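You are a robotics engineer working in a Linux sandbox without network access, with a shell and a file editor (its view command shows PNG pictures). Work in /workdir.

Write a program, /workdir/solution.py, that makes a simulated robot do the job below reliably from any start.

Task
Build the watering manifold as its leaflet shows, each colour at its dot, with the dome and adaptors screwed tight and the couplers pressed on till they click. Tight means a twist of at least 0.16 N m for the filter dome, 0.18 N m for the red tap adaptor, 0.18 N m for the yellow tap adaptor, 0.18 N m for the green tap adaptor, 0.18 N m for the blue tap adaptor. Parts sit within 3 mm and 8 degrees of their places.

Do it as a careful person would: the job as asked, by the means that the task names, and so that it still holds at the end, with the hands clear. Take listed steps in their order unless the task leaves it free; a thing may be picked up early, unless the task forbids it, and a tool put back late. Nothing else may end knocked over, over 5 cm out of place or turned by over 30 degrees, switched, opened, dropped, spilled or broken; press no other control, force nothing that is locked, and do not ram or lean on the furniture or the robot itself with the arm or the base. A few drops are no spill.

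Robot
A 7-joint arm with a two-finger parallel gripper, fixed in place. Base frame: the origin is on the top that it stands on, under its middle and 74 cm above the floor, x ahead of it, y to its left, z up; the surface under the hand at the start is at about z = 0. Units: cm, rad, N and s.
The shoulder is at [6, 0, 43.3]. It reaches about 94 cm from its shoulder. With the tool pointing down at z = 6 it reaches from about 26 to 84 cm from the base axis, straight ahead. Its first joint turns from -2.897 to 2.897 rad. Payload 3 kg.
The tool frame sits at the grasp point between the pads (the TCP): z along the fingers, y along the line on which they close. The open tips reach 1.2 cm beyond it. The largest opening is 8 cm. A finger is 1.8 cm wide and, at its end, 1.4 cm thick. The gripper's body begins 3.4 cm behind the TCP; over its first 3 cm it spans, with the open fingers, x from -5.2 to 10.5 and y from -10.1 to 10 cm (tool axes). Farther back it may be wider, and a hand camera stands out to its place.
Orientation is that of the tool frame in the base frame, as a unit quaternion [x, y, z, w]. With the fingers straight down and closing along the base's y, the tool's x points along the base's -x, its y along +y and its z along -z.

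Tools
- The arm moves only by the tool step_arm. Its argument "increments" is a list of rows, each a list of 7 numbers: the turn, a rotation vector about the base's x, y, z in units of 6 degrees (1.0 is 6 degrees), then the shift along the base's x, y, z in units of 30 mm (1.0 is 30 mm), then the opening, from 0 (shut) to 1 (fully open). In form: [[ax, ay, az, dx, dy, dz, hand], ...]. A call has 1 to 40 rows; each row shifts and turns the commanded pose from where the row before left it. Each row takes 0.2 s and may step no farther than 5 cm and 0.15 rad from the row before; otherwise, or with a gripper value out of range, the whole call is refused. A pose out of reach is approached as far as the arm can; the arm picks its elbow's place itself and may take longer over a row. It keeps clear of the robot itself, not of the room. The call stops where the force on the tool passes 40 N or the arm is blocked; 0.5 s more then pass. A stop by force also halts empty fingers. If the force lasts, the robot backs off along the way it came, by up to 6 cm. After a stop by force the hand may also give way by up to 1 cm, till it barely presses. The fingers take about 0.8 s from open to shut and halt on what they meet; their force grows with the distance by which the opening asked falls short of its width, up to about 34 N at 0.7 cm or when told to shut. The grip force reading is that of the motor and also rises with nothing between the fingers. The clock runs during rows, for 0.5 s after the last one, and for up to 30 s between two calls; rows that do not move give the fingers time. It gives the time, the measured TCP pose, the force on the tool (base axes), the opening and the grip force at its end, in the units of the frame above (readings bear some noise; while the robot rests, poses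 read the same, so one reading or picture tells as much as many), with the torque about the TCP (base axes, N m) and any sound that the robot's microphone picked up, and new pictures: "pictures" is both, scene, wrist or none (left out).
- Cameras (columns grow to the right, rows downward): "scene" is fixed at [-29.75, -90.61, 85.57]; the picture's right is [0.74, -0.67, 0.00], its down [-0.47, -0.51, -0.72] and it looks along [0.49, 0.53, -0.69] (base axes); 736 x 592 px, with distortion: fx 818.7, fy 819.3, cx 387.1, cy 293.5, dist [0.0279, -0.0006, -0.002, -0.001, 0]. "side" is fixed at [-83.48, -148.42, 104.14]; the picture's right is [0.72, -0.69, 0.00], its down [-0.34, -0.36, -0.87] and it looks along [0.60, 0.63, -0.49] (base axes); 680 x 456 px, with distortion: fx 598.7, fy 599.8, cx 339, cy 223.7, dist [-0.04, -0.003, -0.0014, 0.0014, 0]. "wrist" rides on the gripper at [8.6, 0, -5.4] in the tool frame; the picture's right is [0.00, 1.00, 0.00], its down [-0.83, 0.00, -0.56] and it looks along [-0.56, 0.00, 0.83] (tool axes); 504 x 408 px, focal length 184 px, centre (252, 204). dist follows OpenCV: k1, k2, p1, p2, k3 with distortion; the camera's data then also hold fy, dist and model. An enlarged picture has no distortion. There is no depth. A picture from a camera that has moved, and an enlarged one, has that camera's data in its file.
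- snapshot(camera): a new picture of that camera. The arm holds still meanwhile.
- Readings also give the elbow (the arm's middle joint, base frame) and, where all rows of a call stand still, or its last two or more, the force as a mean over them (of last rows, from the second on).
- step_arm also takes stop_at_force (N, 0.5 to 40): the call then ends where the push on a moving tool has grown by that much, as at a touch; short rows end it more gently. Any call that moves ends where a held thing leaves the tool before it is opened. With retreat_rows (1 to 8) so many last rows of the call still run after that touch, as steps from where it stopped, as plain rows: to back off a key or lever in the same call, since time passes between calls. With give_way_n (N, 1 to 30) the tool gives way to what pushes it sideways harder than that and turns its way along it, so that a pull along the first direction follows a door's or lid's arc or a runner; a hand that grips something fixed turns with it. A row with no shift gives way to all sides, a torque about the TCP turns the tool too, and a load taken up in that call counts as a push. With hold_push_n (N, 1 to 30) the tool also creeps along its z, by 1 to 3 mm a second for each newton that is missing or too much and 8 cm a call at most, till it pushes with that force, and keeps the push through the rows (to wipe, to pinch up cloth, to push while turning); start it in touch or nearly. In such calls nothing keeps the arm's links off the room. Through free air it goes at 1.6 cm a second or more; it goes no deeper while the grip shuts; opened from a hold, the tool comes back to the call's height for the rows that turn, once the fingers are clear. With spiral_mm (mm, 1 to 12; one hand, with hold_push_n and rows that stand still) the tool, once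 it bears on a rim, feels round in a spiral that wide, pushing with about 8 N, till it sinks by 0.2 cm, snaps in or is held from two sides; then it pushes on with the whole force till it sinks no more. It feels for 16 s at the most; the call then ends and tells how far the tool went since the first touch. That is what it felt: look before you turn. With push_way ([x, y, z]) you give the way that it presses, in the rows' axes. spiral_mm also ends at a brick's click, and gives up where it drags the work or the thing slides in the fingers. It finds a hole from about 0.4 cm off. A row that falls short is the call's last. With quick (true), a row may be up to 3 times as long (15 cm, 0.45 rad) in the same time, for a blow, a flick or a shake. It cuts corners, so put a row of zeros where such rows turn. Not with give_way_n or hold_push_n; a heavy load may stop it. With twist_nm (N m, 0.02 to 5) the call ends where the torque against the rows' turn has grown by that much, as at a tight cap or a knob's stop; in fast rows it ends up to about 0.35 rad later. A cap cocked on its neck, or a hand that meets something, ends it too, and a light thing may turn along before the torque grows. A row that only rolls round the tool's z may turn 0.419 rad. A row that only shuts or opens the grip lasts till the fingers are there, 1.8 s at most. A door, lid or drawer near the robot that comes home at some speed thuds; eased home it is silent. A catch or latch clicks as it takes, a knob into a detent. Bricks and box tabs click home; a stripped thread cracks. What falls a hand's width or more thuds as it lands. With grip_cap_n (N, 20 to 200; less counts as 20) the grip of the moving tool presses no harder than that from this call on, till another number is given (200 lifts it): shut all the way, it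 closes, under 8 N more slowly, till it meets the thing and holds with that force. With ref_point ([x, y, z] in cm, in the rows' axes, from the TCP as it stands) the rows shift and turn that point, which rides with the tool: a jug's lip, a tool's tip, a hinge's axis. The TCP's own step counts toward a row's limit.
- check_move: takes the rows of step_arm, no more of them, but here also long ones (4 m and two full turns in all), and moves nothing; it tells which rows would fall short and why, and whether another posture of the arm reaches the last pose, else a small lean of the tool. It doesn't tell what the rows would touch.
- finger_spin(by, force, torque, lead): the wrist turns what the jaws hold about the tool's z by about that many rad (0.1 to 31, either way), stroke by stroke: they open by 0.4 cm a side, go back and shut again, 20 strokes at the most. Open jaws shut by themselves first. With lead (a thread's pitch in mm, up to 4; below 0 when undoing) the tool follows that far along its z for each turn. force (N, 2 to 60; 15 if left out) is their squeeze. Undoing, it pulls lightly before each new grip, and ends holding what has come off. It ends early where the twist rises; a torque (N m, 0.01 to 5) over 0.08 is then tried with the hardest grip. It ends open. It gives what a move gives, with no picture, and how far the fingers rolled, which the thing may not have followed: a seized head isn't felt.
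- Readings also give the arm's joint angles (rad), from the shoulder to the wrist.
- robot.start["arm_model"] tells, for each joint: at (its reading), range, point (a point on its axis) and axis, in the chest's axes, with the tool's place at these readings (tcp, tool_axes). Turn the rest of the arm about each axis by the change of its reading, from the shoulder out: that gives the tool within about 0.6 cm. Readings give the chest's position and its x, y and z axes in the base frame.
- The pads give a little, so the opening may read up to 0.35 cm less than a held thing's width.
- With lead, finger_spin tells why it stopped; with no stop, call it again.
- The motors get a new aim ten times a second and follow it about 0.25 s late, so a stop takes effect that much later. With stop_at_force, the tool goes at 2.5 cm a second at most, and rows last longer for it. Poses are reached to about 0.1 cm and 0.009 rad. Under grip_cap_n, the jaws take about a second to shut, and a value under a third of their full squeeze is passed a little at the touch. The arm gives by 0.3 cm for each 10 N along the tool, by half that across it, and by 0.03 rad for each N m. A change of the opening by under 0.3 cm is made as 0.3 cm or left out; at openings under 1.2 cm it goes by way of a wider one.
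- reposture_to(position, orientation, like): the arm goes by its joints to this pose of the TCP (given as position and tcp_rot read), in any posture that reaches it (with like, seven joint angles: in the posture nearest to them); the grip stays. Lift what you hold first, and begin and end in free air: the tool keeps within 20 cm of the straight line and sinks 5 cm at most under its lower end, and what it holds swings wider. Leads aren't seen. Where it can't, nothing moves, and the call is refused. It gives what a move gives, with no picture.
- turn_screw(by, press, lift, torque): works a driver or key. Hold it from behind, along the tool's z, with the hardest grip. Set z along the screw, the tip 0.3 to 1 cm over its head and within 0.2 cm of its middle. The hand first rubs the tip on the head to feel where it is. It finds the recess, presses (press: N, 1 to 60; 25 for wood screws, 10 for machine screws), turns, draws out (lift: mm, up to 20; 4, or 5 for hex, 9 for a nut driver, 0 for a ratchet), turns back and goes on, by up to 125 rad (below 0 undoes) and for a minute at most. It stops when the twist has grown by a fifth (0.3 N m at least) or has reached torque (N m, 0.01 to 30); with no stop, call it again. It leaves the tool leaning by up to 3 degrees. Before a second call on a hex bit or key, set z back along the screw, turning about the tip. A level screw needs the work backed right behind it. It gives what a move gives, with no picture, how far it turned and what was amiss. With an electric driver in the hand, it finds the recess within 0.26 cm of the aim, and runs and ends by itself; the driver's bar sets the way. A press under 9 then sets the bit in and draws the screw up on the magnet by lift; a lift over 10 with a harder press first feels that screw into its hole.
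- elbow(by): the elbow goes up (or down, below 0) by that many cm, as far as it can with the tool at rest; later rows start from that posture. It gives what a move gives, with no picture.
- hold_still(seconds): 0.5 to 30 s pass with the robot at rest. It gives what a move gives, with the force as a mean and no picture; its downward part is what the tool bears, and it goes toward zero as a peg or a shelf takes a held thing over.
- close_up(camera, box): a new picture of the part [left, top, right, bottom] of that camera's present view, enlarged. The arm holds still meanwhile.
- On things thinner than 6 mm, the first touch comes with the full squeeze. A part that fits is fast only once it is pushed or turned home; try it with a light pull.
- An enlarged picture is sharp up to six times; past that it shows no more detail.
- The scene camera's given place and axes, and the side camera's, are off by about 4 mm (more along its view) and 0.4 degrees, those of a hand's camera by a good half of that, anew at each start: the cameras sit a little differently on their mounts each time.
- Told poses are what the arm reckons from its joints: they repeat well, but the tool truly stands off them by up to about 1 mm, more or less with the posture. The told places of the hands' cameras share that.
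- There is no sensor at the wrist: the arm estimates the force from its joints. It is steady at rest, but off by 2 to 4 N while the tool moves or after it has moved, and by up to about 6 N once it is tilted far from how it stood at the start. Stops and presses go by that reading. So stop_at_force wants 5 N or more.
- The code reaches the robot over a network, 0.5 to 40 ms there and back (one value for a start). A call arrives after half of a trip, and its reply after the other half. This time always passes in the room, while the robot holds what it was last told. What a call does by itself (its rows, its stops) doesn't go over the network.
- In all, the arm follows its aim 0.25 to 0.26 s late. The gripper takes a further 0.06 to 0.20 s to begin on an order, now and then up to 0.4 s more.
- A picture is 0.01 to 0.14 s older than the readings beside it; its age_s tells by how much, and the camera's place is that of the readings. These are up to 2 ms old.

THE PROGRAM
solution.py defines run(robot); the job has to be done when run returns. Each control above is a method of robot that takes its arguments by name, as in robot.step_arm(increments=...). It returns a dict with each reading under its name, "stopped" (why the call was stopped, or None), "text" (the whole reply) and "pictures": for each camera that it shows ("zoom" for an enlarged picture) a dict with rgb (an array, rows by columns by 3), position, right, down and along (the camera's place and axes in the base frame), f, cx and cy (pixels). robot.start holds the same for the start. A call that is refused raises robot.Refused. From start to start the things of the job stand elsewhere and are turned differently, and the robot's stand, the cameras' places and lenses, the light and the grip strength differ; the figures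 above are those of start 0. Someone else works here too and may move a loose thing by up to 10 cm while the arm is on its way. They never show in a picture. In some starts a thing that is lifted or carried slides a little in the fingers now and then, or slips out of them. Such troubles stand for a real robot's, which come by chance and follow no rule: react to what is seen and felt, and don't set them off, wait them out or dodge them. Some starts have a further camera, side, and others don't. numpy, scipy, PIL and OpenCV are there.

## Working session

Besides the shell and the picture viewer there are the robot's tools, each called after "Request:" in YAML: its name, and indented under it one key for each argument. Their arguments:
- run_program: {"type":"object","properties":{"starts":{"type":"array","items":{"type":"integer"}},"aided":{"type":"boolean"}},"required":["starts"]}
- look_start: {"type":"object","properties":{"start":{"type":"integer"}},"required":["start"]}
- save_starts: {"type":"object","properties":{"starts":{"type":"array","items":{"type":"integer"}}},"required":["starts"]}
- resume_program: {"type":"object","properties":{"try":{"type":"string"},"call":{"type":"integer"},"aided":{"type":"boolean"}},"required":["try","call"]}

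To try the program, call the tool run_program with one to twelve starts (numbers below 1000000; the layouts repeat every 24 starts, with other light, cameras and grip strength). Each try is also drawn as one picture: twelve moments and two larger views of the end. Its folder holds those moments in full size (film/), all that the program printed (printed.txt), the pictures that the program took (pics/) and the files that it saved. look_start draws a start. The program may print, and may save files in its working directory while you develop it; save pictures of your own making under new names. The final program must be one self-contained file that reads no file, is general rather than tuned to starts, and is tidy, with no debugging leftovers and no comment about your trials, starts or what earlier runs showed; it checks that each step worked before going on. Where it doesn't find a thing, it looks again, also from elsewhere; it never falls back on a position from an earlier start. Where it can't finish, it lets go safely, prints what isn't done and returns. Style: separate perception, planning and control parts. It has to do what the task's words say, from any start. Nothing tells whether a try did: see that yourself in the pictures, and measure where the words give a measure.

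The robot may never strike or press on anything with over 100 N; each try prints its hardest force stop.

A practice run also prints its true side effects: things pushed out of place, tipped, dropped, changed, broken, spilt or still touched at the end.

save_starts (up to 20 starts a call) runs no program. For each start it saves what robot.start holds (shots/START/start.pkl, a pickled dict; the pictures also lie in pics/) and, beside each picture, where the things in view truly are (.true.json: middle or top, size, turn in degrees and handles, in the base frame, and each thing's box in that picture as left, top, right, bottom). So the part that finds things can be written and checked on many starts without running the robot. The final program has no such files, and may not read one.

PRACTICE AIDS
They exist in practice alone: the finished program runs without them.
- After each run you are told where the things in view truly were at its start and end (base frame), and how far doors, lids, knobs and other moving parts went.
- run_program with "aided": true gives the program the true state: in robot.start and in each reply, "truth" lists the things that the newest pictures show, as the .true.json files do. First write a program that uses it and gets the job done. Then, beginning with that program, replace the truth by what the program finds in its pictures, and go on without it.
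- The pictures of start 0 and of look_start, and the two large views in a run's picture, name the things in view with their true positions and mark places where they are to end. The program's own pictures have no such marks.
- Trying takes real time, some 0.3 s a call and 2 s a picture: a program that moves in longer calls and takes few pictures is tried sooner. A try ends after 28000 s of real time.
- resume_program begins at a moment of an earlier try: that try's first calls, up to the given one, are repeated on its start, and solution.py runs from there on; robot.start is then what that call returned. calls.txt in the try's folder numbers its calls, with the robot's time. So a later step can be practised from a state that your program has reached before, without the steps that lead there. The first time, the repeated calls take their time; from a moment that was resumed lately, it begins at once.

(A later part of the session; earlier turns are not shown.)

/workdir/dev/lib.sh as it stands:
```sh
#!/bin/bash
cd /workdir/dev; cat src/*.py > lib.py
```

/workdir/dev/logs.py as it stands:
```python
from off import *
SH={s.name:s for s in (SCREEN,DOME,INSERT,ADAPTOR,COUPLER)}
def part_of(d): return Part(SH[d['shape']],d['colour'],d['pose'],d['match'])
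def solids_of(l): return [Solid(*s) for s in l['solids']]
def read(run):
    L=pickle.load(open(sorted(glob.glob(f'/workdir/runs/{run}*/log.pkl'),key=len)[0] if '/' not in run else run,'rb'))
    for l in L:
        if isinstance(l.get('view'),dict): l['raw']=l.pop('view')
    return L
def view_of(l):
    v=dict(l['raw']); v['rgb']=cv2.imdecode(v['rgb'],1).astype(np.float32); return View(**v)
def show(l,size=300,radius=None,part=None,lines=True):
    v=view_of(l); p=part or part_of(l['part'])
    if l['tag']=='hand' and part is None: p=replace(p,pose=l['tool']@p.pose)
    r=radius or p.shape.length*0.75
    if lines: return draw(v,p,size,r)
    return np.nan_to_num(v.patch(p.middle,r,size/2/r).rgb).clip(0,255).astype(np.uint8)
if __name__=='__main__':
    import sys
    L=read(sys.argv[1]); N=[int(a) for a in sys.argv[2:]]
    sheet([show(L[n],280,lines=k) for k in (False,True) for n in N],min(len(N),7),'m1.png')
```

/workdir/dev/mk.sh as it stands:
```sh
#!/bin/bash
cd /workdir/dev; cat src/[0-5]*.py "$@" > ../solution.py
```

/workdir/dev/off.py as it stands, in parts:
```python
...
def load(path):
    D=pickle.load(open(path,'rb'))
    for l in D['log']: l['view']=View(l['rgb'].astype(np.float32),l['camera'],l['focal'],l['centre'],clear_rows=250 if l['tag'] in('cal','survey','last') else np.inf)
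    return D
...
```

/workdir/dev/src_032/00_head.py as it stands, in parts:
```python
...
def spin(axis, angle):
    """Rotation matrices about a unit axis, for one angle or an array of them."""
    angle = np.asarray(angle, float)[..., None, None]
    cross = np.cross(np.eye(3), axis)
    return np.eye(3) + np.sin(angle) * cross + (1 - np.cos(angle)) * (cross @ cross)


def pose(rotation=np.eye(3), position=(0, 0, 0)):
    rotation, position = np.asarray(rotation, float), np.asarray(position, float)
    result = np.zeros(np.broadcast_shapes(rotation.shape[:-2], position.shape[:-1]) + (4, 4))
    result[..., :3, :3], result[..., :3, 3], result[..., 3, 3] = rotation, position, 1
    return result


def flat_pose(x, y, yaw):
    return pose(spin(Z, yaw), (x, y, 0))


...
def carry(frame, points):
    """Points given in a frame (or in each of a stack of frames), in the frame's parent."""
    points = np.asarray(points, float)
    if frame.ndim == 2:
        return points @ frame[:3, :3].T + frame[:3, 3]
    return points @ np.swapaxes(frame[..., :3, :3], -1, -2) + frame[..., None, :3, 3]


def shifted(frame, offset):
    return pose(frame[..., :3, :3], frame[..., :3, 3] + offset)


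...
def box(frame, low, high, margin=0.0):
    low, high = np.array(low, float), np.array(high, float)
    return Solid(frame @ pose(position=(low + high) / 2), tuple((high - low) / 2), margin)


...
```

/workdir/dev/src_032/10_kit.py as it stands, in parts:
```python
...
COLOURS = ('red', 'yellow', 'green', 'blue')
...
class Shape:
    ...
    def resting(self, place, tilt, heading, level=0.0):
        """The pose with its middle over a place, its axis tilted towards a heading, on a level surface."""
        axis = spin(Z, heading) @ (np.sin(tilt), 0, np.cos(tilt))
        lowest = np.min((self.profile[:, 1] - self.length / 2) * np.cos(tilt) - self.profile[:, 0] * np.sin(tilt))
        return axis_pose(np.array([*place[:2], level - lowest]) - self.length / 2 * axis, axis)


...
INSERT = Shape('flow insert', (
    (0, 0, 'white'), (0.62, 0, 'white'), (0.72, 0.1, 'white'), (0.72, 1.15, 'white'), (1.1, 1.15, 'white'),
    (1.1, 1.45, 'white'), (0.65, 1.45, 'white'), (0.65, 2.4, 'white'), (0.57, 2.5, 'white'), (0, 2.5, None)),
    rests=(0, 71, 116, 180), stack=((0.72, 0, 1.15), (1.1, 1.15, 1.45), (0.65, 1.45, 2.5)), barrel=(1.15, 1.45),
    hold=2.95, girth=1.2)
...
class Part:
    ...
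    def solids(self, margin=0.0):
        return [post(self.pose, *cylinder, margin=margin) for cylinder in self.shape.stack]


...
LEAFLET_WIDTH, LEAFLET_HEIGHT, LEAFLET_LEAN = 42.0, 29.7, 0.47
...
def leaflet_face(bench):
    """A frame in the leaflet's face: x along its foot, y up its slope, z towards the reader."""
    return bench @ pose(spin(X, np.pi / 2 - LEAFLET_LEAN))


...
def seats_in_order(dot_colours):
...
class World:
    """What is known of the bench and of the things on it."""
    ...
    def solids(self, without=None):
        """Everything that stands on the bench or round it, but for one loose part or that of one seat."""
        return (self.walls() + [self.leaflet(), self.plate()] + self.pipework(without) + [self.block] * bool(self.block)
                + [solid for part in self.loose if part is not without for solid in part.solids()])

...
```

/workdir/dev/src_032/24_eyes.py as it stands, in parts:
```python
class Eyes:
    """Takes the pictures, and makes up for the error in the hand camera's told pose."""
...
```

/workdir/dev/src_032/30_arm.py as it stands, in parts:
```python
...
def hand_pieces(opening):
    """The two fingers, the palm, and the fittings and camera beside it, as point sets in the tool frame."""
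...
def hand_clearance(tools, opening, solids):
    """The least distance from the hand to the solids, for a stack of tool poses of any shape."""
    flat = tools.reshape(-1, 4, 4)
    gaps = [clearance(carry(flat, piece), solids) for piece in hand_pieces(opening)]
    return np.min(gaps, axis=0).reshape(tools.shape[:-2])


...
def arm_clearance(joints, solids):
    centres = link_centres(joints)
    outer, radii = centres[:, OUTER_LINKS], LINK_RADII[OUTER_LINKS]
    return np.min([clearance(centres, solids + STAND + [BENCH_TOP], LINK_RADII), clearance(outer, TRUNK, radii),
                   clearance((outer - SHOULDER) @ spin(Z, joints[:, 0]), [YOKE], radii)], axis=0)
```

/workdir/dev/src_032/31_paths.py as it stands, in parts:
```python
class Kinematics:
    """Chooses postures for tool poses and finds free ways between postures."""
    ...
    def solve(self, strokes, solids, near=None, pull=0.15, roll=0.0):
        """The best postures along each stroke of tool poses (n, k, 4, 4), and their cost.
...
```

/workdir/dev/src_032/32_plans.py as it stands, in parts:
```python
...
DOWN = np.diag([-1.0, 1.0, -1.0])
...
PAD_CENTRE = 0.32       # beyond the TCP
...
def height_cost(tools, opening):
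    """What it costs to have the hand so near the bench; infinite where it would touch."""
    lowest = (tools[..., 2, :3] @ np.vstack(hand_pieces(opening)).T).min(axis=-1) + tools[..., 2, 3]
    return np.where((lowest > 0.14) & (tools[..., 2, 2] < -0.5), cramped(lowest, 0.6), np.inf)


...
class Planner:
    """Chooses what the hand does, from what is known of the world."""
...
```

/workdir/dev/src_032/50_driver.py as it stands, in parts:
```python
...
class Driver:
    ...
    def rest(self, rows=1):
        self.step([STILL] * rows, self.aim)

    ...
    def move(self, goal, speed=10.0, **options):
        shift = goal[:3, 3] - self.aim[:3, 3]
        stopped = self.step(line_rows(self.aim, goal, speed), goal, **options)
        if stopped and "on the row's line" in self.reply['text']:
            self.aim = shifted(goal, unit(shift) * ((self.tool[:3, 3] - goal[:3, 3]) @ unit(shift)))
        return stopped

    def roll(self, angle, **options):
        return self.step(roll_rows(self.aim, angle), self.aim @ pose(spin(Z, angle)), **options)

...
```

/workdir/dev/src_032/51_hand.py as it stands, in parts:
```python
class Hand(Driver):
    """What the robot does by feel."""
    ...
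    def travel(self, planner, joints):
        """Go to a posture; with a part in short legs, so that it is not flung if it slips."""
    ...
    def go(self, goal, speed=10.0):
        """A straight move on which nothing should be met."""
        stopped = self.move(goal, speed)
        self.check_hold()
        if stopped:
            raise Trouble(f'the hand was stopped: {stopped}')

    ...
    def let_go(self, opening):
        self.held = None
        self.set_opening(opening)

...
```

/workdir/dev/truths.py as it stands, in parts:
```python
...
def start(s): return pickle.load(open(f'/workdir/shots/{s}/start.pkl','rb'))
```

View /workdir/dev/m1.png

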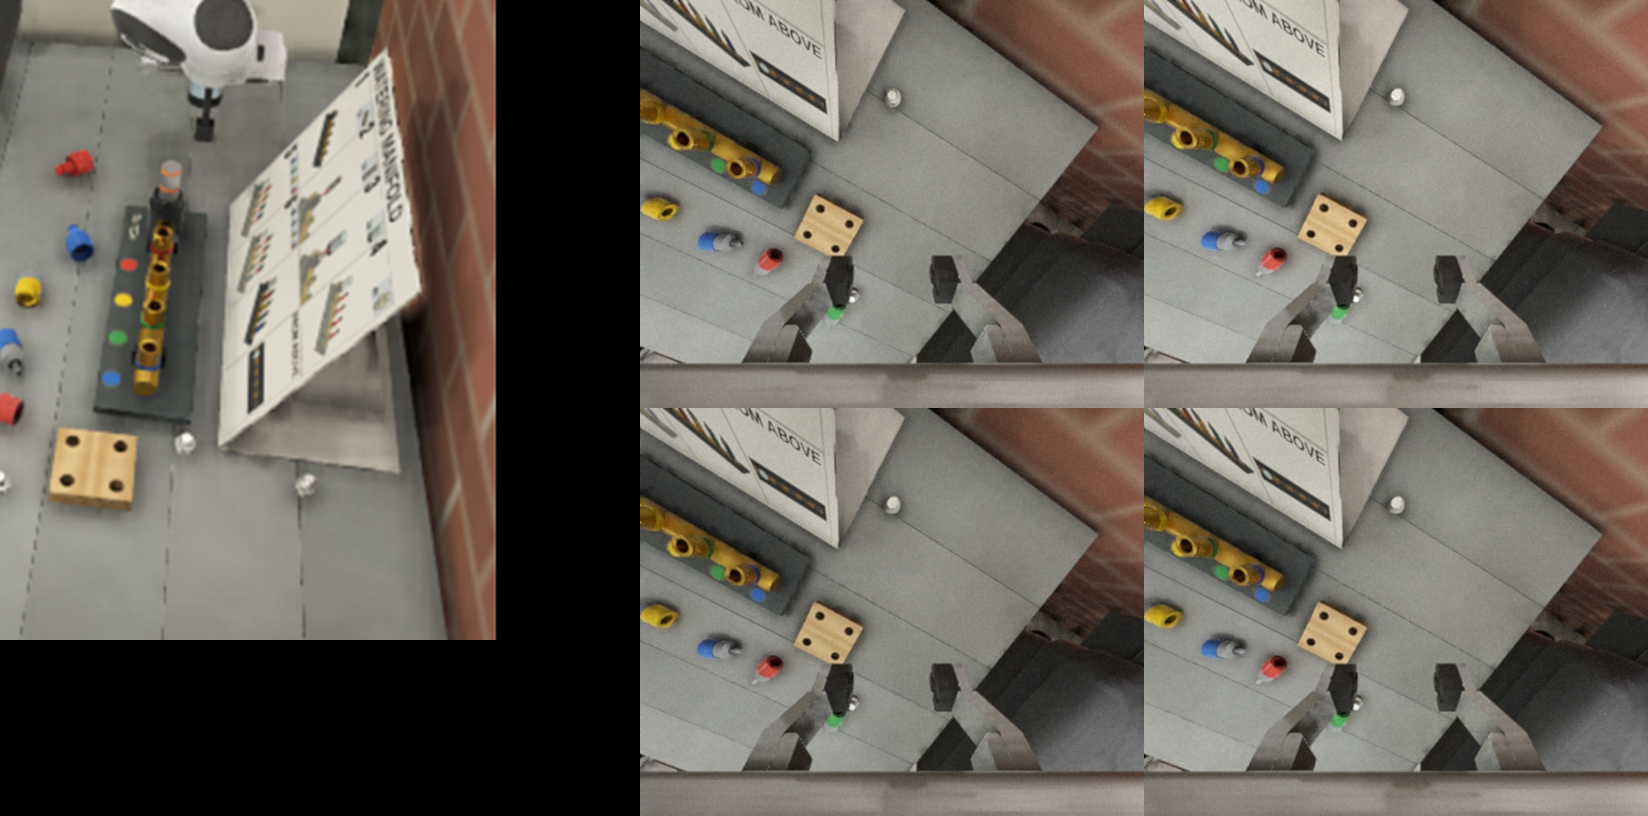

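```bash
cd /workdir/dev; ./lib.sh; grep -l "Planner(" t*.py e*.py xbase.py base.py | tail -5; cat xbase.py 2>/dev/null | head -40; cat t60.py | head -40
```

```text
t12.py
t13.py
t30.py
t32.py
t46.py
import pickle
np.set_printoptions(precision=2, suppress=True, linewidth=160)
def brief(d):
    skip=('elbow','chest','joints allow','tcp_rot','joint angles')
    return '; '.join(l for l in d['text'].split('\n') if not l.startswith(skip+('stops so',))).replace("the commanded pose now lies on the row's line, as far along as the tool got",'')
def downR(yaw,tilt=0): return spin(Z,np.radians(yaw))@np.diag([-1.,1,-1])@spin(Y,np.radians(tilt))
class Exp:
    def __init__(s,robot):
        s.r=robot; s.d=Driver(robot); s.k=Kinematics({'range':[[-2.86234, 2.86234], [-1.72788, 1.72788], [-2.86234, 2.86234], [0.10472, 3.03687], [-2.86234, 2.86234], [-0.57596, 3.12414], [-3.64774, 2.07694]]})
        s.M=flat_pose(39.43,-32.34,np.radians(-86))
        s.solids=[box(pose(),(-200,20,0),(200,200,200)),box(pose(),(-200,-200,-50),(200,200,0)),box(pose(),(68,-200,0),(200,200,200)),box(pose(spin(Y,0.47),(48.3,-34.8,0)),(0,-21,0),(10,21,30)),box(s.M,(-18,-5.5,0),(18,5.5,7.5))]
        s.extra=[box(s.M,(-16,-2,0),(16,2,12.5)),post(pose(),1.5,0,6,19,-59.6),box(pose(),(5,-80,0),(48,5,3.0))]
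    def goto(s,T,then=None):
        st=np.array([T] if then is None else [T,then])[None]
        q,c=s.k.solve(st,s.solids,near=s.d.joints)
        assert np.isfinite(c[0]),'unreachable'
        w=s.k.way(s.d.joints,q[0,0],s.solids+s.extra,s.d.width,load=np.array([[0,0,4.]]))
        if w is None: print('NO WAY'); w=s.k.way(s.d.joints,q[0,0],s.solids,s.d.width)
        t=s.d.reply['time_s']
        s.d.follow(w,0.5 if s.d.opening==0 else 1.6); print('goto',len(w),'t %.1f'%(s.d.reply['time_s']-t),'cost %.1f'%c[0],q[0,0],'dq',np.abs(s.d.joints-q[0,0]).max().round(2),'err',s.d.tool[:3,3]-T[:3,3])
    def truth(s,*names):
        r=s.r.snapshot(camera='scene')
        out=[t for t in r['truth'] if any(n in t['name'] for n in names)]
        for t in out: print('   TRUTH',{k:t[k] for k in t if k not in('size','box')})
        return out
    def zoom(s,P=(0,0,1),rad=4):
        v=np.array([[0,1,0],[-0.8272,0,-0.5619],[-0.5619,0,0.8272]])@(np.array(P)-[8.63,0,-5.48])
        u=np.array([252+183.7*v[0]/v[2],204+183.7*v[1]/v[2]]); h=183.7*rad/v[2]; w=h*504/408
        return s.r.close_up(camera='wrist',box=[float(u[0]-w),float(u[1]-h),float(u[0]+w),float(u[1]+h)])
    def scene(s,box=(340,130,600,340)): return s.r.close_up(camera='scene',box=list(box))
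    def p(s,tag): print(tag,':',brief(s.d.reply))
    def pick(s,T,opening,back=7,cap=200):
        pre=T@pose(position=(0,0,-back))
        s.goto(pre,T); s.d.set_opening(opening); s.d.move(T,speed=5); s.p('at grasp'); s.d.set_opening(0,grip_cap_n=cap); s.p('shut')
        s.d.move(shifted(s.d.tool,9*Z)); s.p('lifted')
    def tr(s,*names,cam='wrist'):
        out=[t for t in s.r.snapshot(camera=cam)['truth'] if any(n in t['name'] for n in names)]
        for t in out: print('   T',t['name'],t['centre'],'yaw',t['yaw'],'tilt',t['tilt'],t['foot_top_z'])
        return out
    def stand(s,name,centre,yaw,length,hold,radius,spot,tilts):
from logs import *
L=read('028_start99'); l=L[128]; view=view_of(l); tool=l['tool']; held=part_of(l['held']); shape=held.shape
middle=carry(tool,held.middle)
fitter=Fitter(view,middle,shape.length/2+3,36,l['grey'],hand_solids(tool,l['opening']))
_, closing, along = tool[:3, :3].T
sliding=np.r_[along,0,0,0]; turning = 0.3 * np.r_[np.cross(carry(tool, PAD_CENTRE * Z) - middle, closing), closing]
ims=[]
for pitch in np.linspace(-1.2,1.2,13):
    S=[tool@pose(spin(Y,pitch),s*Z)@held.pose for s in np.linspace(-0.6,1.6,12)]
    e=[fitter.on_edges(shape,s,0.15) for s in S]; b=S[int(np.argmax(e))]
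    f=fitter.refine(shape,b,[sliding,turning],(0.15,0.1,0.08))
    p=replace(held,pose=inverse(tool)@f)
    print('%.1f'%pitch,'%.2f'%max(e),'%.2f'%fitter.on_edges(shape,f,0.08),p.middle,'%.0f'%np.degrees(np.arctan2(p.axis[0],-p.axis[2])), 'judge %.2f'%fitter.judge(shape,held.colour,f)[1].match)
    if abs(abs(pitch)-0.8)<0.01 or abs(pitch)<0.01: ims.append(draw(view,replace(held,pose=f),400,5))
sheet(ims,3,'m1.png')
```

```bash
cd /workdir/dev; cat t46.py | head -50; cat > corner.py <<'E'
from off import *
D=pickle.load(open('/workdir/shots/0/start.pkl','rb'))
class R: start=D
hand=Hand(R); eyes=Eyes(R,hand.tool); kin=Kinematics(D['arm_model'])
def world16():
    w=World(flat_pose(39.54,-35.4,np.radians(-91.8)),flat_pose(48.34,-35.54,np.radians(-90.9)))
    w.block=box(flat_pose(34.5,-61.3,0),(-3.75,-3.75,0),(3.75,3.75,1.8))
    w.seats=seats_in_order(COLOURS)
    for s in w.seats[:5]: s.filled=True
    return w
E
cat > t70.py <<'E'
from corner import *
w=world16(); part=Part(INSERT,None,INSERT.resting((56.76,-60.72),0,0)); w.loose=[part]
P=Planner(kin,eyes,w); solids=w.solids(without=part)
rng=np.random.default_rng(0); N=60000
yaw=rng.uniform(0,2*np.pi,N); pitch=rng.uniform(-1.1,1.1,N); roll=rng.uniform(-0.9,0.9,N)
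turns=spin(Z,yaw)@DOWN@spin(Y,pitch)@spin(X,roll)
pads=part.pose[:3,3]+rng.uniform(1.2,2.7,N)[:,None]*Z
tools=pose(turns,pads-PAD_CENTRE*turns[:,:,2])
op=4.2
c=height_cost(tools,op); k=np.flatnonzero(np.isfinite(c)); print('height ok',len(k))
room=np.concatenate([hand_clearance(tools[k[i:i+2000]],op,solids) for i in range(0,len(k),2000)]); k,room=k[room>0.2],room[room>0.2]; print('hand ok',len(k))
res=[]
for i in range(0,len(k),200):
    j,cost=kin.solve(tools[k[i:i+200],None],solids); res.append(cost)
cost=np.concatenate(res); ok=np.isfinite(cost); print('arm ok',ok.sum())
T=np.column_stack([np.degrees([yaw[k],pitch[k],roll[k]]).T,pads[k,2],room,cost])[ok]
print(T[np.argsort(np.abs(T[:,2]))][:25]); print(T[np.argsort(-T[:,4])][:15])
E
OMP_NUM_THREADS=1 OPENBLAS_NUM_THREADS=1 python t70.py
```

```text
from logs import *
import sys
from multiprocessing import Pool
D={d['run']:d for d in pickle.load(open('bench_data.pkl','rb'))}
def setup(run,stage):
    d=D[run]; k=int(run.split('start')[1])%24
    S=pickle.load(open(f'../shots/{k}/start.pkl','rb'))
    class R: start=S
    tool=pose(Rotation.from_quat(S['tcp_rot']).as_matrix(),S['position']); E=Eyes(R,tool); K=Kinematics(S['arm_model'])
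    w=World(d['manifold'],d['true'],seats=seats_in_order(COLOURS))
    for s in w.seats[:stage]: s.filled=s.done=True
    return Planner(K,E,w),np.array(S['joint angles'])
def can(P,part,J):
    if part.tilt<UPRIGHT and P.descents(top_grasps(part),part,J,True): return 'T'
    for n,g in enumerate(chain(side_grasps(part),skew_grasps(part))):
        if P.descents(g,part,J,True): return 'S' if g.tilt is not None else 'k'
    return '.'
def job(a):
    run,shape,stage,y=a; shape=SH[shape]; P,J=setup(run,stage); w=P.world; rng=np.random.default_rng(int(y*10+1000)); out=''
    m=w.manifold if w.manifold[:3,1]@w.manifold[:3,3]>0 else w.manifold@flat_pose(0,0,np.pi)
    for x in np.linspace(-18,18,8):
        for tries in range(30):
            p=carry(m,(x+rng.uniform(-2,2),y,0)); t=np.radians(rng.choice([r for r in shape.rests if r not in(180,)]+[shape.rests[1]]*2))
            part=Part(shape,None,shape.resting(p,t,rng.uniform(0,6.28),w.level_at(p)))
            sol=[replace(s,margin=0) for s in w.solids()]
            if min(s.distance(carry(part.pose,shape.hull)).min() for s in sol)>-0.05: break
        else: out+=' '; continue
        w.loose=[part]; out+=can(P,part,J); w.loose=[]
    return out
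if __name__=='__main__':
    run=sys.argv[1]; YS=(-5,-3.6,3.6,5,6.8); Planner.ROOM=float(sys.argv[2])
    K=[('flow insert',4),('tap adaptor',8),('hose coupler',12)]
    with Pool(2) as Q: R=Q.map(job,[(run,s,st,y) for y in YS for s,st in K],1)
    for i,y in enumerate(YS): print('%5.1f'%y,' | '.join(R[3*i:3*i+3]))
    a=''.join(R); print('fail',a.count('.'),'of',len(a.replace(' ','')))
height ok 11498
hand ok 300
arm ok 0
[]
[]
```

```bash
cd /workdir/dev; cat > t70.py <<'E'
from corner import *
w=world16(); part=Part(INSERT,None,INSERT.resting((56.76,-60.72),0,0)); w.loose=[part]
rng=np.random.default_rng(0); N=150000
yaw=rng.uniform(0,2*np.pi,N); pitch=rng.uniform(-1.1,1.1,N); roll=rng.uniform(-0.9,0.9,N)
turns=spin(Z,yaw)@DOWN@spin(Y,pitch)@spin(X,roll)
pads=part.pose[:3,3]+rng.uniform(1.2,2.7,N)[:,None]*Z
tools=pose(turns,pads-PAD_CENTRE*turns[:,:,2])
op=4.2
c=np.concatenate([height_cost(tools[i:i+10000],op) for i in range(0,N,10000)]); k0=np.flatnonzero(np.isfinite(c)); print('height ok',len(k0))
wr=tools[k0,:3,3]-20.7*tools[k0,:3,2]
def reach(k,solids):
    return np.concatenate([kin.solve(tools[k[i:i+200],None],solids)[1] for i in range(0,len(k),200)]+[np.zeros(0)])
k0=k0[np.isfinite(reach(k0,[]))]; print('in reach',len(k0))
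half=LEAFLET_WIDTH/2; F=leaflet_face(w.bench)
def test(name,solids):
    room=np.concatenate([hand_clearance(tools[k0[i:i+2000]],op,solids) for i in range(0,len(k0),2000)]); k,room=k0[room>0.1],room[room>0.1]
    cost=reach(k,solids); ok=np.isfinite(cost); print(name,'hand ok',len(k),'arm ok',ok.sum())
    T=np.column_stack([np.degrees([yaw[k],pitch[k],roll[k]]).T,pads[k,2],room,cost])[ok]
    print(T[np.argsort(np.abs(T[:,2]))][:6]); print(T[np.argsort(-T[:,4])][:6])
wall=lambda d: box(w.bench,(-300,d,0),(300,300,300))
leaf=lambda depth,m: box(F,(-half,0,-depth),(half,LEAFLET_HEIGHT,0),margin=m)
test('no wall',[leaf(9,0.5)]); test('no margin',[leaf(9,0),wall(19)]); test('thin',[leaf(0.4,0.5),wall(19)]); test('thin, no margin',[leaf(0.4,0),wall(19)]); test('thin wall 22',[leaf(0.4,0.3),wall(22)])
E
time OMP_NUM_THREADS=1 OPENBLAS_NUM_THREADS=1 python t70.py
```

```text
height ok 28044
in reach 10159
no wall hand ok 0 arm ok 0
[]
[]
no margin hand ok 0 arm ok 0
[]
[]
thin hand ok 4 arm ok 1
[[161.46  57.44  13.09   2.42   0.11   2.17]]
[[161.46  57.44  13.09   2.42   0.11   2.17]]
thin, no margin hand ok 203 arm ok 110
[[182.1   51.83   0.06   1.52   0.15   1.62]
 [177.87  56.4   -0.17   2.61   0.34   1.55]
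 [178.77  44.18   0.39   2.28   0.18   1.71]
 [177.17  51.96  -0.42   1.77   0.23   1.99]
 [179.39  29.64  -0.42   1.94   0.11   3.1 ]
 [174.25  50.21   0.43   2.7    0.2    1.77]]
[[161.46  57.44  13.09   2.42   0.61   1.73]
 [187.12  54.87  -7.87   1.89   0.58   1.84]
 [174.18  56.78   2.97   2.17   0.56   1.74]
 [182.12  55.91  -4.91   1.92   0.56   1.96]
 [163.35  55.32  11.19   2.43   0.56   1.7 ]
 [183.85  58.71  -6.8    2.53   0.55   1.78]]
thin wall 22 hand ok 33 arm ok 24
[[176.04  51.94   2.71   1.72   0.24   2.03]
 [174.18  56.78   2.97   2.17   0.26   2.  ]
 [181.44  56.69  -4.45   2.46   0.2    2.01]
 [173.31  49.69   4.65   2.02   0.11   1.93]
 [182.12  55.91  -4.91   1.92   0.26   2.24]
 [173.31  55.41   5.12   1.97   0.21   1.9 ]]
[[161.46  57.44  13.09   2.42   0.31   1.98]
 [187.12  54.87  -7.87   1.89   0.28   2.12]
 [174.18  56.78   2.97   2.17   0.26   2.  ]
 [182.12  55.91  -4.91   1.92   0.26   2.24]
 [163.35  55.32  11.19   2.43   0.26   1.96]
 [183.85  58.71  -6.8    2.53   0.25   2.03]]
real	0m11.155s
user	0m10.391s
sys	0m0.748s
```

```bash
cd /workdir/dev; cat > t71.py <<'E'
from corner import *
w=world16(); part=Part(INSERT,None,INSERT.resting((56.76,-60.72),0,0)); w.loose=[part]
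solids=w.solids(without=part)
rng=np.random.default_rng(0); N=300000
yaw=rng.uniform(0,2*np.pi,N); pitch=rng.uniform(-1.1,1.1,N); roll=rng.uniform(-0.6,0.6,N)
turns=spin(Z,yaw)@DOWN@spin(Y,pitch)@spin(X,roll)
op=8.0
off=np.column_stack([rng.uniform(-0.9,0.9,N),rng.uniform(-6.5,6.5,N),0*yaw])
hz=rng.uniform(0.6,2.7,N)
pads=part.pose[:3,3]+hz[:,None]*Z
tools=pose(turns,pads-PAD_CENTRE*turns[:,:,2]+(turns@off[:,:,None])[...,0])
c=np.concatenate([height_cost(tools[i:i+10000],op) for i in range(0,N,10000)]); k0=np.flatnonzero(np.isfinite(c)); print('height ok',len(k0))
def reach(k,solids):
    return np.concatenate([kin.solve(tools[k[i:i+200],None],solids)[1] for i in range(0,len(k),200)]+[np.zeros(0)])
def rooms(k,solids): return np.concatenate([hand_clearance(tools[k[i:i+2000]],op,solids) for i in range(0,len(k),2000)])
room=rooms(k0,solids); k,room=k0[room>0.1],room[room>0.1]
r2=rooms(k,part.solids()); k,room=k[r2>0.25],room[r2>0.25]
cost=reach(k,solids); ok=np.isfinite(cost); print('hand ok',len(k),'arm ok',ok.sum())
T=np.column_stack([np.degrees([yaw[k],pitch[k],roll[k]]).T,hz[k],off[k,:2],room,cost])[ok]
I=T[np.abs(T[:,5])<3.2]; print(len(I)); print(I[np.argsort(-I[:,6])][:20]); print(T[np.argsort(-T[:,6])][:20])
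E
time OMP_NUM_THREADS=1 OPENBLAS_NUM_THREADS=1 python t71.py
```

```text
height ok 65332
hand ok 319 arm ok 0
0
[]
[]
real	0m10.784s
user	0m9.834s
sys	0m0.928s
```

```bash
cd /workdir/dev; cat > t72.py <<'E'
from corner import *
import sys
w=world16(); part=Part(INSERT,None,INSERT.resting((56.76,-60.72),0,0)); w.loose=[part]
solids=w.solids(without=part)
if len(sys.argv)>1: solids[3].margin=float(sys.argv[1])
rng=np.random.default_rng(0); N=300000
def reach(T,solids):
    return np.concatenate([kin.solve(T[i:i+200,None],solids)[1] for i in range(0,len(T),200)]+[np.zeros(0)])
for op in (0.0,8.0):
    yaw=rng.uniform(0,2*np.pi,N); pitch=rng.uniform(-1.1,1.1,N); roll=rng.uniform(-0.7,0.7,N)
    turns=spin(Z,yaw)@DOWN@spin(Y,pitch)@spin(X,roll)
    side=rng.choice([-1,1],N)*(op>0)
    tip=np.column_stack([56.76+rng.uniform(-4,5,N),-60.72+rng.uniform(-5,4,N),rng.uniform(0.5,2.0,N)])
    tools=pose(turns,tip-1.2*turns[:,:,2]-side[:,None]*(op/2+0.7)*turns[:,:,1])
    c=np.concatenate([height_cost(tools[i:i+10000],op) for i in range(0,N,10000)]); k=np.flatnonzero(np.isfinite(c))
    room=np.concatenate([hand_clearance(tools[k[i:i+2000]],op,solids) for i in range(0,len(k),2000)]); k,room=k[room>0.2],room[room>0.2]
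    cost=reach(tools[k],solids); ok=np.isfinite(cost); print('opening',op,'hand ok',len(k),'arm ok',ok.sum())
    k=k[ok]; H=np.histogram2d(tip[k,0]-56.76,tip[k,1]+60.72,[np.arange(-4,5.1),np.arange(-5,4.1)])[0].astype(int)
    print('rows x -4..5, cols y -5..4'); print(H)
    T=np.column_stack([np.degrees([yaw[k],pitch[k],roll[k]]).T,side[k],tip[k]-(56.76,-60.72,0),room[ok],cost[ok]])
    print(T[np.argsort(-(T[:,4]+T[:,5]))][:10])
E
time OMP_NUM_THREADS=1 OPENBLAS_NUM_THREADS=1 python t72.py
python - <<'E'
import pickle,glob,numpy as np
for f in sorted(glob.glob('/workdir/runs/0[12]*/log.pkl'))[::3]:
    try: L=pickle.load(open(f,'rb'))
    except Exception as e: continue
    if not isinstance(L,list): continue
    P={tuple(np.round(t['centre'],1))+(t['yaw'],) for l in L for t in l.get('truth',[]) if t['name']=='leaflet'}
    if len(P)>1: print(f,P)
print([t for l in L for t in l.get('truth',[]) if t['name']=='leaflet'][:1])
E
```

```text
opening 0.0 hand ok 5998 arm ok 302
rows x -4..5, cols y -5..4
[[41 45 26 17 16 13  3  1  0]
 [21 22 20  7  3  2  0  0  0]
 [ 9 14  8  3  0  0  0  0  0]
 [ 5  7  4  2  0  0  0  0  0]
 [ 3  4  1  1  0  0  0  0  0]
 [ 2  0  1  0  0  0  0  0  0]
 [ 0  0  1  0  0  0  0  0  0]
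 [ 0  0  0  0  0  0  0  0  0]
 [ 0  0  0  0  0  0  0  0  0]]
[[ 86.8    1.22  26.59   0.     2.35  -2.45   1.79   0.36   4.78]
 [265.16  21.03 -26.03   0.    -3.68   2.09   1.89   0.31   0.24]
 [ 92.02   6.18  25.36   0.     1.29  -2.93   0.92   0.39   4.58]
 [ 91.35  -1.79  25.71   0.     0.18  -1.86   1.1    0.43   2.46]
 [200.92  53.57  -6.31   0.    -3.06   1.06   1.8    0.32   0.82]
 [ 46.31 -37.19  15.09   0.    -2.09   0.03   1.96   0.27   0.55]
 [182.49  47.66  21.25   0.    -3.76   1.69   1.79   0.55   1.24]
 [259.39  22.23 -26.46   0.    -3.9    1.82   1.86   0.46   0.15]
 [ 63.18 -32.3   28.79   0.    -0.85  -1.28   1.95   0.38   1.3 ]
 [ 95.03  -7.28  26.99   0.    -0.97  -1.21   1.4    0.48   1.82]]
opening 8.0 hand ok 6423 arm ok 232
rows x -4..5, cols y -5..4
[[42 31 16 14 15  8  6  2  0]
 [24 19  5 11  5  0  1  0  0]
 [ 8  8  7  3  0  0  1  0  0]
 [ 1  1  3  1  0  0  0  0  0]
 [ 0  0  0  0  0  0  0  0  0]
 [ 0  0  0  0  0  0  0  0  0]
 [ 0  0  0  0  0  0  0  0  0]
 [ 0  0  0  0  0  0  0  0  0]
 [ 0  0  0  0  0  0  0  0  0]]
[[273.19   7.56  -1.69   1.    -1.29   1.     1.04   0.26   2.5 ]
 [262.63  18.86   0.82   1.    -3.15   2.29   1.     0.33   1.72]
 [ 81.94 -12.02   7.26  -1.    -2.81   1.8    1.62   0.32   0.69]
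 [262.75  16.71   1.66   1.    -3.63   1.8    0.57   0.83   1.47]
 [ 99.47   0.36   8.71  -1.    -0.49  -1.37   1.96   0.41   0.92]
 [ 60.38 -43.4   31.72   1.    -3.96   2.06   1.81   0.4    1.34]
 [ 40.31 -38.38 -10.18  -1.    -3.86   1.86   1.44   0.36   0.72]
 [253.26  25.05  -5.55   1.    -3.72   1.52   1.83   1.04   0.14]
 [ 84.13  -9.42  -2.05  -1.    -3.73   1.43   1.93   0.72   0.99]
 [217.45  45.46 -25.77  -1.    -3.7    1.39   1.75   0.26   0.7 ]]
[{'name': 'leaflet', 'centre': [57.9, -34.8, 13.3], 'size': [42.0, 19.3, 26.5], 'yaw': -90.0, 'tilt': 0, 'foot_top_z': [0.0, 26.5]}]
real	0m37.750s
user	0m36.074s
sys	0m1.640s
```

```bash
cd /workdir/dev; awk '$2>538 && $2<551' ../runs/033_start16/calls.txt; cat > t73.py <<'E'
from corner import *
w=world16(); part=Part(INSERT,None,INSERT.resting((56.76,-60.72),0,0)); w.loose=[part]
solids=w.solids(without=part); leaf=solids.pop(3); leaf.margin=0
for pitch in (4,0,-4,-8,-12,-16):
  for roll in (0,5,10,15,20,25,30):
    T=pose(spin(Z,np.radians(90))@DOWN@spin(Y,np.radians(pitch))@spin(X,np.radians(roll)),(56.76,-60.72,2.8))
    j,c=kin.solve(T[None,None],solids)
    if np.isfinite(c[0]): print(pitch,roll,T[:3,2],T[:3,0],'cost %.1f'%c[0],j[0,0],'leaf %.2f'%hand_clearance(T,3.2,[leaf]),'rest %.2f'%hand_clearance(T,3.2,solids),'arm %.1f'%arm_clearance(j[0],solids+[leaf])[0],'low %.2f'%carry(T,np.vstack(hand_pieces(3.2)))[:,2].min())
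E
python t73.py
```

```text
323 538.5 s step_arm
324 540.1 s step_arm
325 540.1 s close_up
326 540.1 s snapshot
327 546.9 s step_arm
328 547.6 s step_arm
329 549.8 s reposture_to
330 550.5 s step_arm
331 550.5 s snapshot
332 550.7 s close_up
4 5 [ 0.09 -0.07 -0.99] [-0.   -1.    0.07] cost 0.6 [-0.91  1.46  0.06  0.74 -0.04  0.83 -2.45] leaf -1.75 rest 0.40 arm -1.6 low 1.28
4 10 [ 0.17 -0.07 -0.98] [-0.   -1.    0.07] cost 0.2 [-0.94  1.41  0.1   0.87 -0.01  0.7  -2.51] leaf -1.74 rest 0.81 arm -1.4 low 1.03
4 15 [ 0.26 -0.07 -0.96] [-0.   -1.    0.07] cost 0.1 [-0.94  1.37  0.09  0.96  0.15  0.61 -2.63] leaf -1.73 rest 1.29 arm -0.9 low 0.79
4 20 [ 0.34 -0.07 -0.94] [-0.   -1.    0.07] cost 0.1 [-0.97  1.35  0.12  1.02  0.26  0.53 -2.75] leaf -1.72 rest 1.84 arm -0.3 low 0.57
4 25 [ 0.42 -0.06 -0.9 ] [-0.   -1.    0.07] cost 0.1 [-1.06  1.36  0.25  1.06  0.21  0.45 -2.81] leaf -1.63 rest 2.45 arm 0.2 low 0.36
4 30 [ 0.5  -0.06 -0.86] [-0.   -1.    0.07] cost 0.4 [-1.02  1.34  0.2   1.08  0.53  0.43 -3.05] leaf -1.61 rest 3.12 arm 0.8 low 0.18
0 10 [ 0.17 -0.   -0.98] [-0. -1.  0.] cost 0.7 [-0.91  1.47  0.04  0.73  0.13  0.84 -2.57] leaf -1.17 rest 0.80 arm -0.5 low 1.09
0 15 [ 0.26 -0.   -0.97] [-0. -1.  0.] cost 0.2 [-0.97  1.42  0.12  0.86  0.14  0.72 -2.63] leaf -1.17 rest 1.28 arm -0.1 low 0.85
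0 20 [ 0.34 -0.   -0.94] [-0. -1.  0.] cost 0.1 [-0.98  1.39  0.12  0.93  0.28  0.64 -2.75] leaf -1.16 rest 1.83 arm 0.3 low 0.63
0 25 [ 0.42 -0.   -0.91] [-0. -1.  0.] cost 0.1 [-1.06  1.38  0.25  0.99  0.25  0.56 -2.81] leaf -1.15 rest 2.44 arm 0.8 low 0.42
0 30 [ 0.5  -0.   -0.87] [-0. -1.  0.] cost 0.2 [-1.1   1.38  0.3   1.03  0.34  0.5  -2.93] leaf -1.15 rest 3.11 arm 1.3 low 0.24
-4 15 [ 0.26  0.07 -0.96] [-0.   -1.   -0.07] cost 0.8 [-0.98  1.49  0.14  0.7   0.15  0.86 -2.63] leaf -0.83 rest 1.27 arm 0.7 low 0.79
-4 20 [ 0.34  0.07 -0.94] [-0.   -1.   -0.07] cost 0.4 [-0.97  1.43  0.1   0.82  0.33  0.77 -2.75] leaf -0.84 rest 1.82 arm 1.0 low 0.57
-4 25 [ 0.42  0.06 -0.9 ] [-0.   -1.   -0.07] cost 0.2 [-1.05  1.41  0.22  0.9   0.3   0.68 -2.81] leaf -0.86 rest 2.43 arm 1.4 low 0.36
-4 30 [ 0.5   0.06 -0.86] [-0.   -1.   -0.07] cost 0.2 [-1.07  1.4   0.25  0.95  0.42  0.62 -2.93] leaf -0.88 rest 3.10 arm 1.9 low 0.18
-8 20 [ 0.34  0.13 -0.93] [-0.   -0.99 -0.14] cost 1.2 [-1.02  1.53  0.2   0.64  0.21  0.91 -2.69] leaf -0.56 rest 1.81 arm 1.8 low 0.52
-8 25 [ 0.42  0.13 -0.9 ] [-0.   -0.99 -0.14] cost 0.6 [-1.02  1.47  0.16  0.78  0.39  0.81 -2.81] leaf -0.60 rest 2.42 arm 2.1 low 0.31
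-8 30 [ 0.5   0.12 -0.86] [-0.   -0.99 -0.14] cost 0.4 [-1.1   1.45  0.29  0.86  0.35  0.72 -2.87] leaf -0.64 rest 3.09 arm 2.4 low 0.13
-12 30 [ 0.5   0.18 -0.85] [-0.   -0.98 -0.21] cost 1.0 [-1.04  1.51  0.17  0.71  0.51  0.88 -2.87] leaf -0.38 rest 3.08 arm 3.0 low 0.09
```

```bash
cd /workdir/dev; cat > probe.py <<'E'


np.set_printoptions(precision=2, suppress=True, linewidth=200)
RANGE={'range':[[-2.86234, 2.86234], [-1.72788, 1.72788], [-2.86234, 2.86234], [0.10472, 3.03687], [-2.86234, 2.86234], [-0.57596, 3.12414], [-3.64774, 2.07694]]}
def run(robot):
    hand=Hand(robot); kin=Kinematics(RANGE)
    w=World(flat_pose(39.54,-35.4,np.radians(-91.8)),flat_pose(48.34,-35.54,np.radians(-90.9)))
    w.block=box(flat_pose(34.5,-61.3,0),(-3.75,-3.75,0),(3.75,3.75,1.8)); w.seats=seats_in_order(COLOURS)
    for s in w.seats[:5]: s.filled=True
    P=Planner(kin,None,w); solids=w.solids()
    def leaf():
        return [(t['centre'],t['yaw'],t['tilt']) for cam in ('scene','side') for t in robot.snapshot(camera=cam)['truth'] if t['name']=='leaflet'][:1]
    T=pose(spin(Z,np.radians(90))@DOWN@spin(Y,np.radians(-5))@spin(X,np.radians(12)),(49.2,-59.5,2.6))
    j,c=kin.solve(np.array([[shifted(T,8*Z),T]]),solids,near=hand.joints); print(c,hand_clearance(T,0.0,solids))
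    hand.let_go(0.0); hand.travel(P,j[0,0]); hand.go(T,4); hand.rest(3); f0=hand.force; print(leaf())
    for k in range(16):
        hand.move(shifted(hand.aim,0.3*Y),2.0); hand.rest(3); print(hand.tool[:3,3],hand.force-f0,leaf() if k>5 and k%3==0 else '')
        if np.linalg.norm(hand.force-f0)>12: break
    print(leaf()); hand.move(T,3); hand.move(shifted(T,10*Z)); print(leaf())
E
./mk.sh probe.py
```

```text
(no output)
```

Request:
resume_program:
  try: "033_start16"
  call: 326
  aided: true

```text
start 16: the program ran to its end; ended at 584 s after 54 calls; force stops 0; side effects: none; picture: runs/034_start16/film.png
truly, at the start (base frame, cm): watering manifold middle [39.5, -35.4, 3.8], turned -92.0 degrees; filter screen middle [41.8, -9.9, 3.0], turned -179.0 degrees; flow insert middle [24.9, -64.9, 1.3], turned -176.0 degrees; flow insert middle [17.4, -44.8, 1.3], turned 22.0 degrees; flow insert middle [56.8, -60.7, 1.3], turned 165.0 degrees; flow insert middle [44.0, -57.0, 1.3], turned 51.0 degrees; filter dome middle [25.7, -1.0, 2.4], turned -17.0 degrees; red tap adaptor middle [26.4, -10.2, 1.6], turned -136.0 degrees; red hose coupler middle [22.6, -54.5, 1.5], turned 162.0 degrees; yellow tap adaptor middle [11.7, -26.2, 1.6], turned 14.0 degrees; yellow hose coupler middle [23.8, -34.4, 1.5], turned 91.0 degrees; green tap adaptor middle [12.2, -17.4, 1.6], turned 32.0 degrees; green hose coupler middle [18.9, -69.5, 1.5], turned -177.0 degrees; blue tap adaptor middle [28.8, -25.7, 1.6], turned 116.0 degrees; blue hose coupler middle [23.4, -46.9, 1.5], turned -66.0 degrees; insert block middle [34.5, -61.3, 0.9], turned -90.0 degrees
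truly, at the end (base frame, cm): watering manifold middle [39.5, -35.3, 3.8], turned -92.0 degrees; flow insert middle [39.3, -42.4, 7.6], turned -86.0 degrees; flow insert middle [56.8, -60.7, 1.3], turned 165.0 degrees; flow insert middle [39.5, -35.9, 7.6], turned 80.0 degrees; red tap adaptor middle [26.4, -10.2, 1.6], turned -136.0 degrees; red hose coupler middle [22.6, -54.5, 1.5], turned 162.0 degrees; yellow tap adaptor middle [11.7, -26.2, 1.6], turned 14.0 degrees; yellow hose coupler middle [23.8, -34.4, 1.5], turned 91.0 degrees; green tap adaptor middle [12.2, -17.4, 1.6], turned 32.0 degrees; green hose coupler middle [18.9, -69.5, 1.5], turned -177.0 degrees; blue tap adaptor middle [28.8, -25.7, 1.6], turned 116.0 degrees; blue hose coupler middle [23.4, -46.9, 1.5], turned -66.0 degrees; insert block middle [34.5, -61.3, 0.9], turned -90.0 degrees; leaflet middle [58.1, -32.2, 13.3], turned -91.0 degrees
[0.78] 0.1720383789703127
[]
[ 49.25 -59.22   2.55] [ 0.37  0.09 -0.07] 
[ 49.19 -58.91   2.57] [ 1.47  1.72 -0.71] 
[ 49.27 -58.61   2.62] [ 1.82  1.38 -0.23] 
[ 49.21 -58.35   2.63] [1.65 1.98 1.35] 
[ 49.2  -58.07   2.64] [1.65 0.28 2.33] 
[ 49.22 -57.69   2.64] [ 0.53 -0.16  1.27] 
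[ 49.2  -57.44   2.61] [2.19 0.47 0.39] []
[ 49.14 -57.14   2.6 ] [1.02 0.29 2.02] 
[ 49.24 -56.89   2.63] [0.48 0.16 0.7 ] 
[ 49.17 -56.54   2.61] [-0.89  1.42  0.31] []
[ 49.23 -56.23   2.64] [0.32 0.04 1.15] 
[ 49.17 -55.99   2.66] [0.95 0.5  0.45] 
[ 49.23 -55.64   2.64] [-0.57  0.3   1.65] []
[ 49.16 -55.34   2.64] [-0.55  0.57  0.86] 
[ 49.23 -55.05   2.67] [ 1.72 -0.52  1.01] 
[ 49.18 -54.71   2.61] [ 0.61 -1.24  1.61] []
[]
[([58.1, -32.2, 13.3], -91.0, 0)]
```

```bash
cd /workdir/dev; python - <<'E'
s=open('probe.py').read()
a=s.index("    T=pose(spin(Z,np.radians(90))")
s=s[:a]+'''    F=leaflet_face(w.bench)
    R=spin(Z,np.radians(180))@DOWN@spin(Y,np.radians(45)); print(R[:,2],R[:,0])
    T=pose(R,carry(F,(3,13,0))-1.2*R[:,2]-2.0*X)
    j,c=kin.solve(np.array([[shifted(T,3*Z-4*X),T]]),solids,near=hand.joints); print(c,hand_clearance(T,0.0,solids))
    hand.let_go(0.0); hand.travel(P,j[0,0]); hand.go(T,4); hand.rest(3); f0=hand.force; print(leaf())
    for k in range(13):
        hand.move(shifted(hand.aim,0.4*X),2.0); hand.rest(3); print(hand.tool[:3,3],hand.force-f0,leaf() if k>2 and k%2==0 else '')
        if np.linalg.norm(hand.force-f0)>8: break
    print(leaf()); hand.move(T,3); hand.move(shifted(T,6*Z-8*X)); print(leaf())
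'''
s=s.replace("for cam in ('scene','side')","for cam in ('wrist','scene')")
open('probe2.py','w').write(s)
E
./mk.sh probe2.py
```

```text
(no output)
```

Request:
resume_program:
  try: "033_start16"
  call: 326
  aided: true

```text
start 16: the program ran to its end; ended at 581 s after 50 calls; force stops 0; side effects: none; picture: runs/035_start16/film.png
truly, at the start (base frame, cm): watering manifold middle [39.5, -35.4, 3.8], turned -92.0 degrees; filter screen middle [41.8, -9.9, 3.0], turned -179.0 degrees; flow insert middle [24.9, -64.9, 1.3], turned -176.0 degrees; flow insert middle [17.4, -44.8, 1.3], turned 22.0 degrees; flow insert middle [56.8, -60.7, 1.3], turned 165.0 degrees; flow insert middle [44.0, -57.0, 1.3], turned 51.0 degrees; filter dome middle [25.7, -1.0, 2.4], turned -17.0 degrees; red tap adaptor middle [26.4, -10.2, 1.6], turned -136.0 degrees; red hose coupler middle [22.6, -54.5, 1.5], turned 162.0 degrees; yellow tap adaptor middle [11.7, -26.2, 1.6], turned 14.0 degrees; yellow hose coupler middle [23.8, -34.4, 1.5], turned 91.0 degrees; green tap adaptor middle [12.2, -17.4, 1.6], turned 32.0 degrees; green hose coupler middle [18.9, -69.5, 1.5], turned -177.0 degrees; blue tap adaptor middle [28.8, -25.7, 1.6], turned 116.0 degrees; blue hose coupler middle [23.4, -46.9, 1.5], turned -66.0 degrees; insert block middle [34.5, -61.3, 0.9], turned -90.0 degrees
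truly, at the end (base frame, cm): watering manifold middle [39.5, -35.3, 3.8], turned -92.0 degrees; filter screen middle [40.0, -21.9, 9.0], turned 105.0 degrees; flow insert middle [39.3, -42.4, 7.6], turned -86.0 degrees; flow insert middle [39.8, -29.4, 7.6], turned 142.0 degrees; flow insert middle [56.8, -60.7, 1.3], turned 165.0 degrees; flow insert middle [39.5, -35.9, 7.6], turned 80.0 degrees; filter dome middle [40.0, -21.9, 9.5], turned 133.0 degrees; red tap adaptor middle [26.4, -10.2, 1.6], turned -136.0 degrees; red hose coupler middle [22.6, -54.5, 1.5], turned 162.0 degrees; yellow tap adaptor middle [11.7, -26.2, 1.6], turned 14.0 degrees; yellow hose coupler middle [23.8, -34.4, 1.5], turned 91.0 degrees; green tap adaptor middle [12.2, -17.4, 1.6], turned 32.0 degrees; green hose coupler middle [18.9, -69.5, 1.5], turned -177.0 degrees; blue tap adaptor middle [28.8, -25.7, 1.6], turned 116.0 degrees; blue hose coupler middle [23.4, -46.9, 1.5], turned -66.0 degrees; leaflet middle [60.4, -35.6, 13.3], turned -90.0 degrees
[ 0.71 -0.   -0.71] [ 0.71 -0.    0.71]
[0.66] 0.967999201840013
[([57.8, -35.6, 13.3], -91.0, 0)]
[ 51.73 -38.62  12.42] [ 0.3  -0.38  0.26] 
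[ 52.09 -38.62  12.41] [-1.48 -1.76 -1.7 ] 
[ 52.58 -38.7   12.42] [-1.88  0.39 -0.71] 
[ 52.93 -38.65  12.4 ] [-0.58  0.44 -0.17] 
[ 53.34 -38.68  12.46] [ 0.15 -0.68 -0.5 ] [([57.8, -35.6, 13.3], -91.0, 0)]
[ 53.72 -38.63  12.5 ] [-0.15  0.2   1.42] 
[ 54.1  -38.69  12.53] [-2.55  0.48  2.47] [([58.5, -35.6, 13.3], -91.0, 0)]
[ 54.47 -38.63  12.49] [-2.76  0.56 -0.29] 
[ 54.9  -38.66  12.52] [-2.36 -0.28  0.3 ] [([59.3, -35.6, 13.3], -90.0, 0)]
[ 55.29 -38.7   12.53] [-4.17 -0.46  2.1 ] 
[ 55.63 -38.65  12.56] [-5.14 -0.48  1.78] [([59.9, -35.6, 13.3], -89.0, 0)]
[ 56.02 -38.64  12.61] [-5.61  2.52  4.31] 
[ 56.19 -38.67  12.74] [-13.37   4.96   7.2 ] [([60.5, -35.6, 13.4], -90.0, 1)]
[([60.5, -35.6, 13.4], -90.0, 1)]
[([60.4, -35.6, 13.3], -90.0, 0)]
```

```bash
cd /workdir/dev; ./mk.sh; wc -l ../solution.py
```

```text
2350 ../solution.py
```

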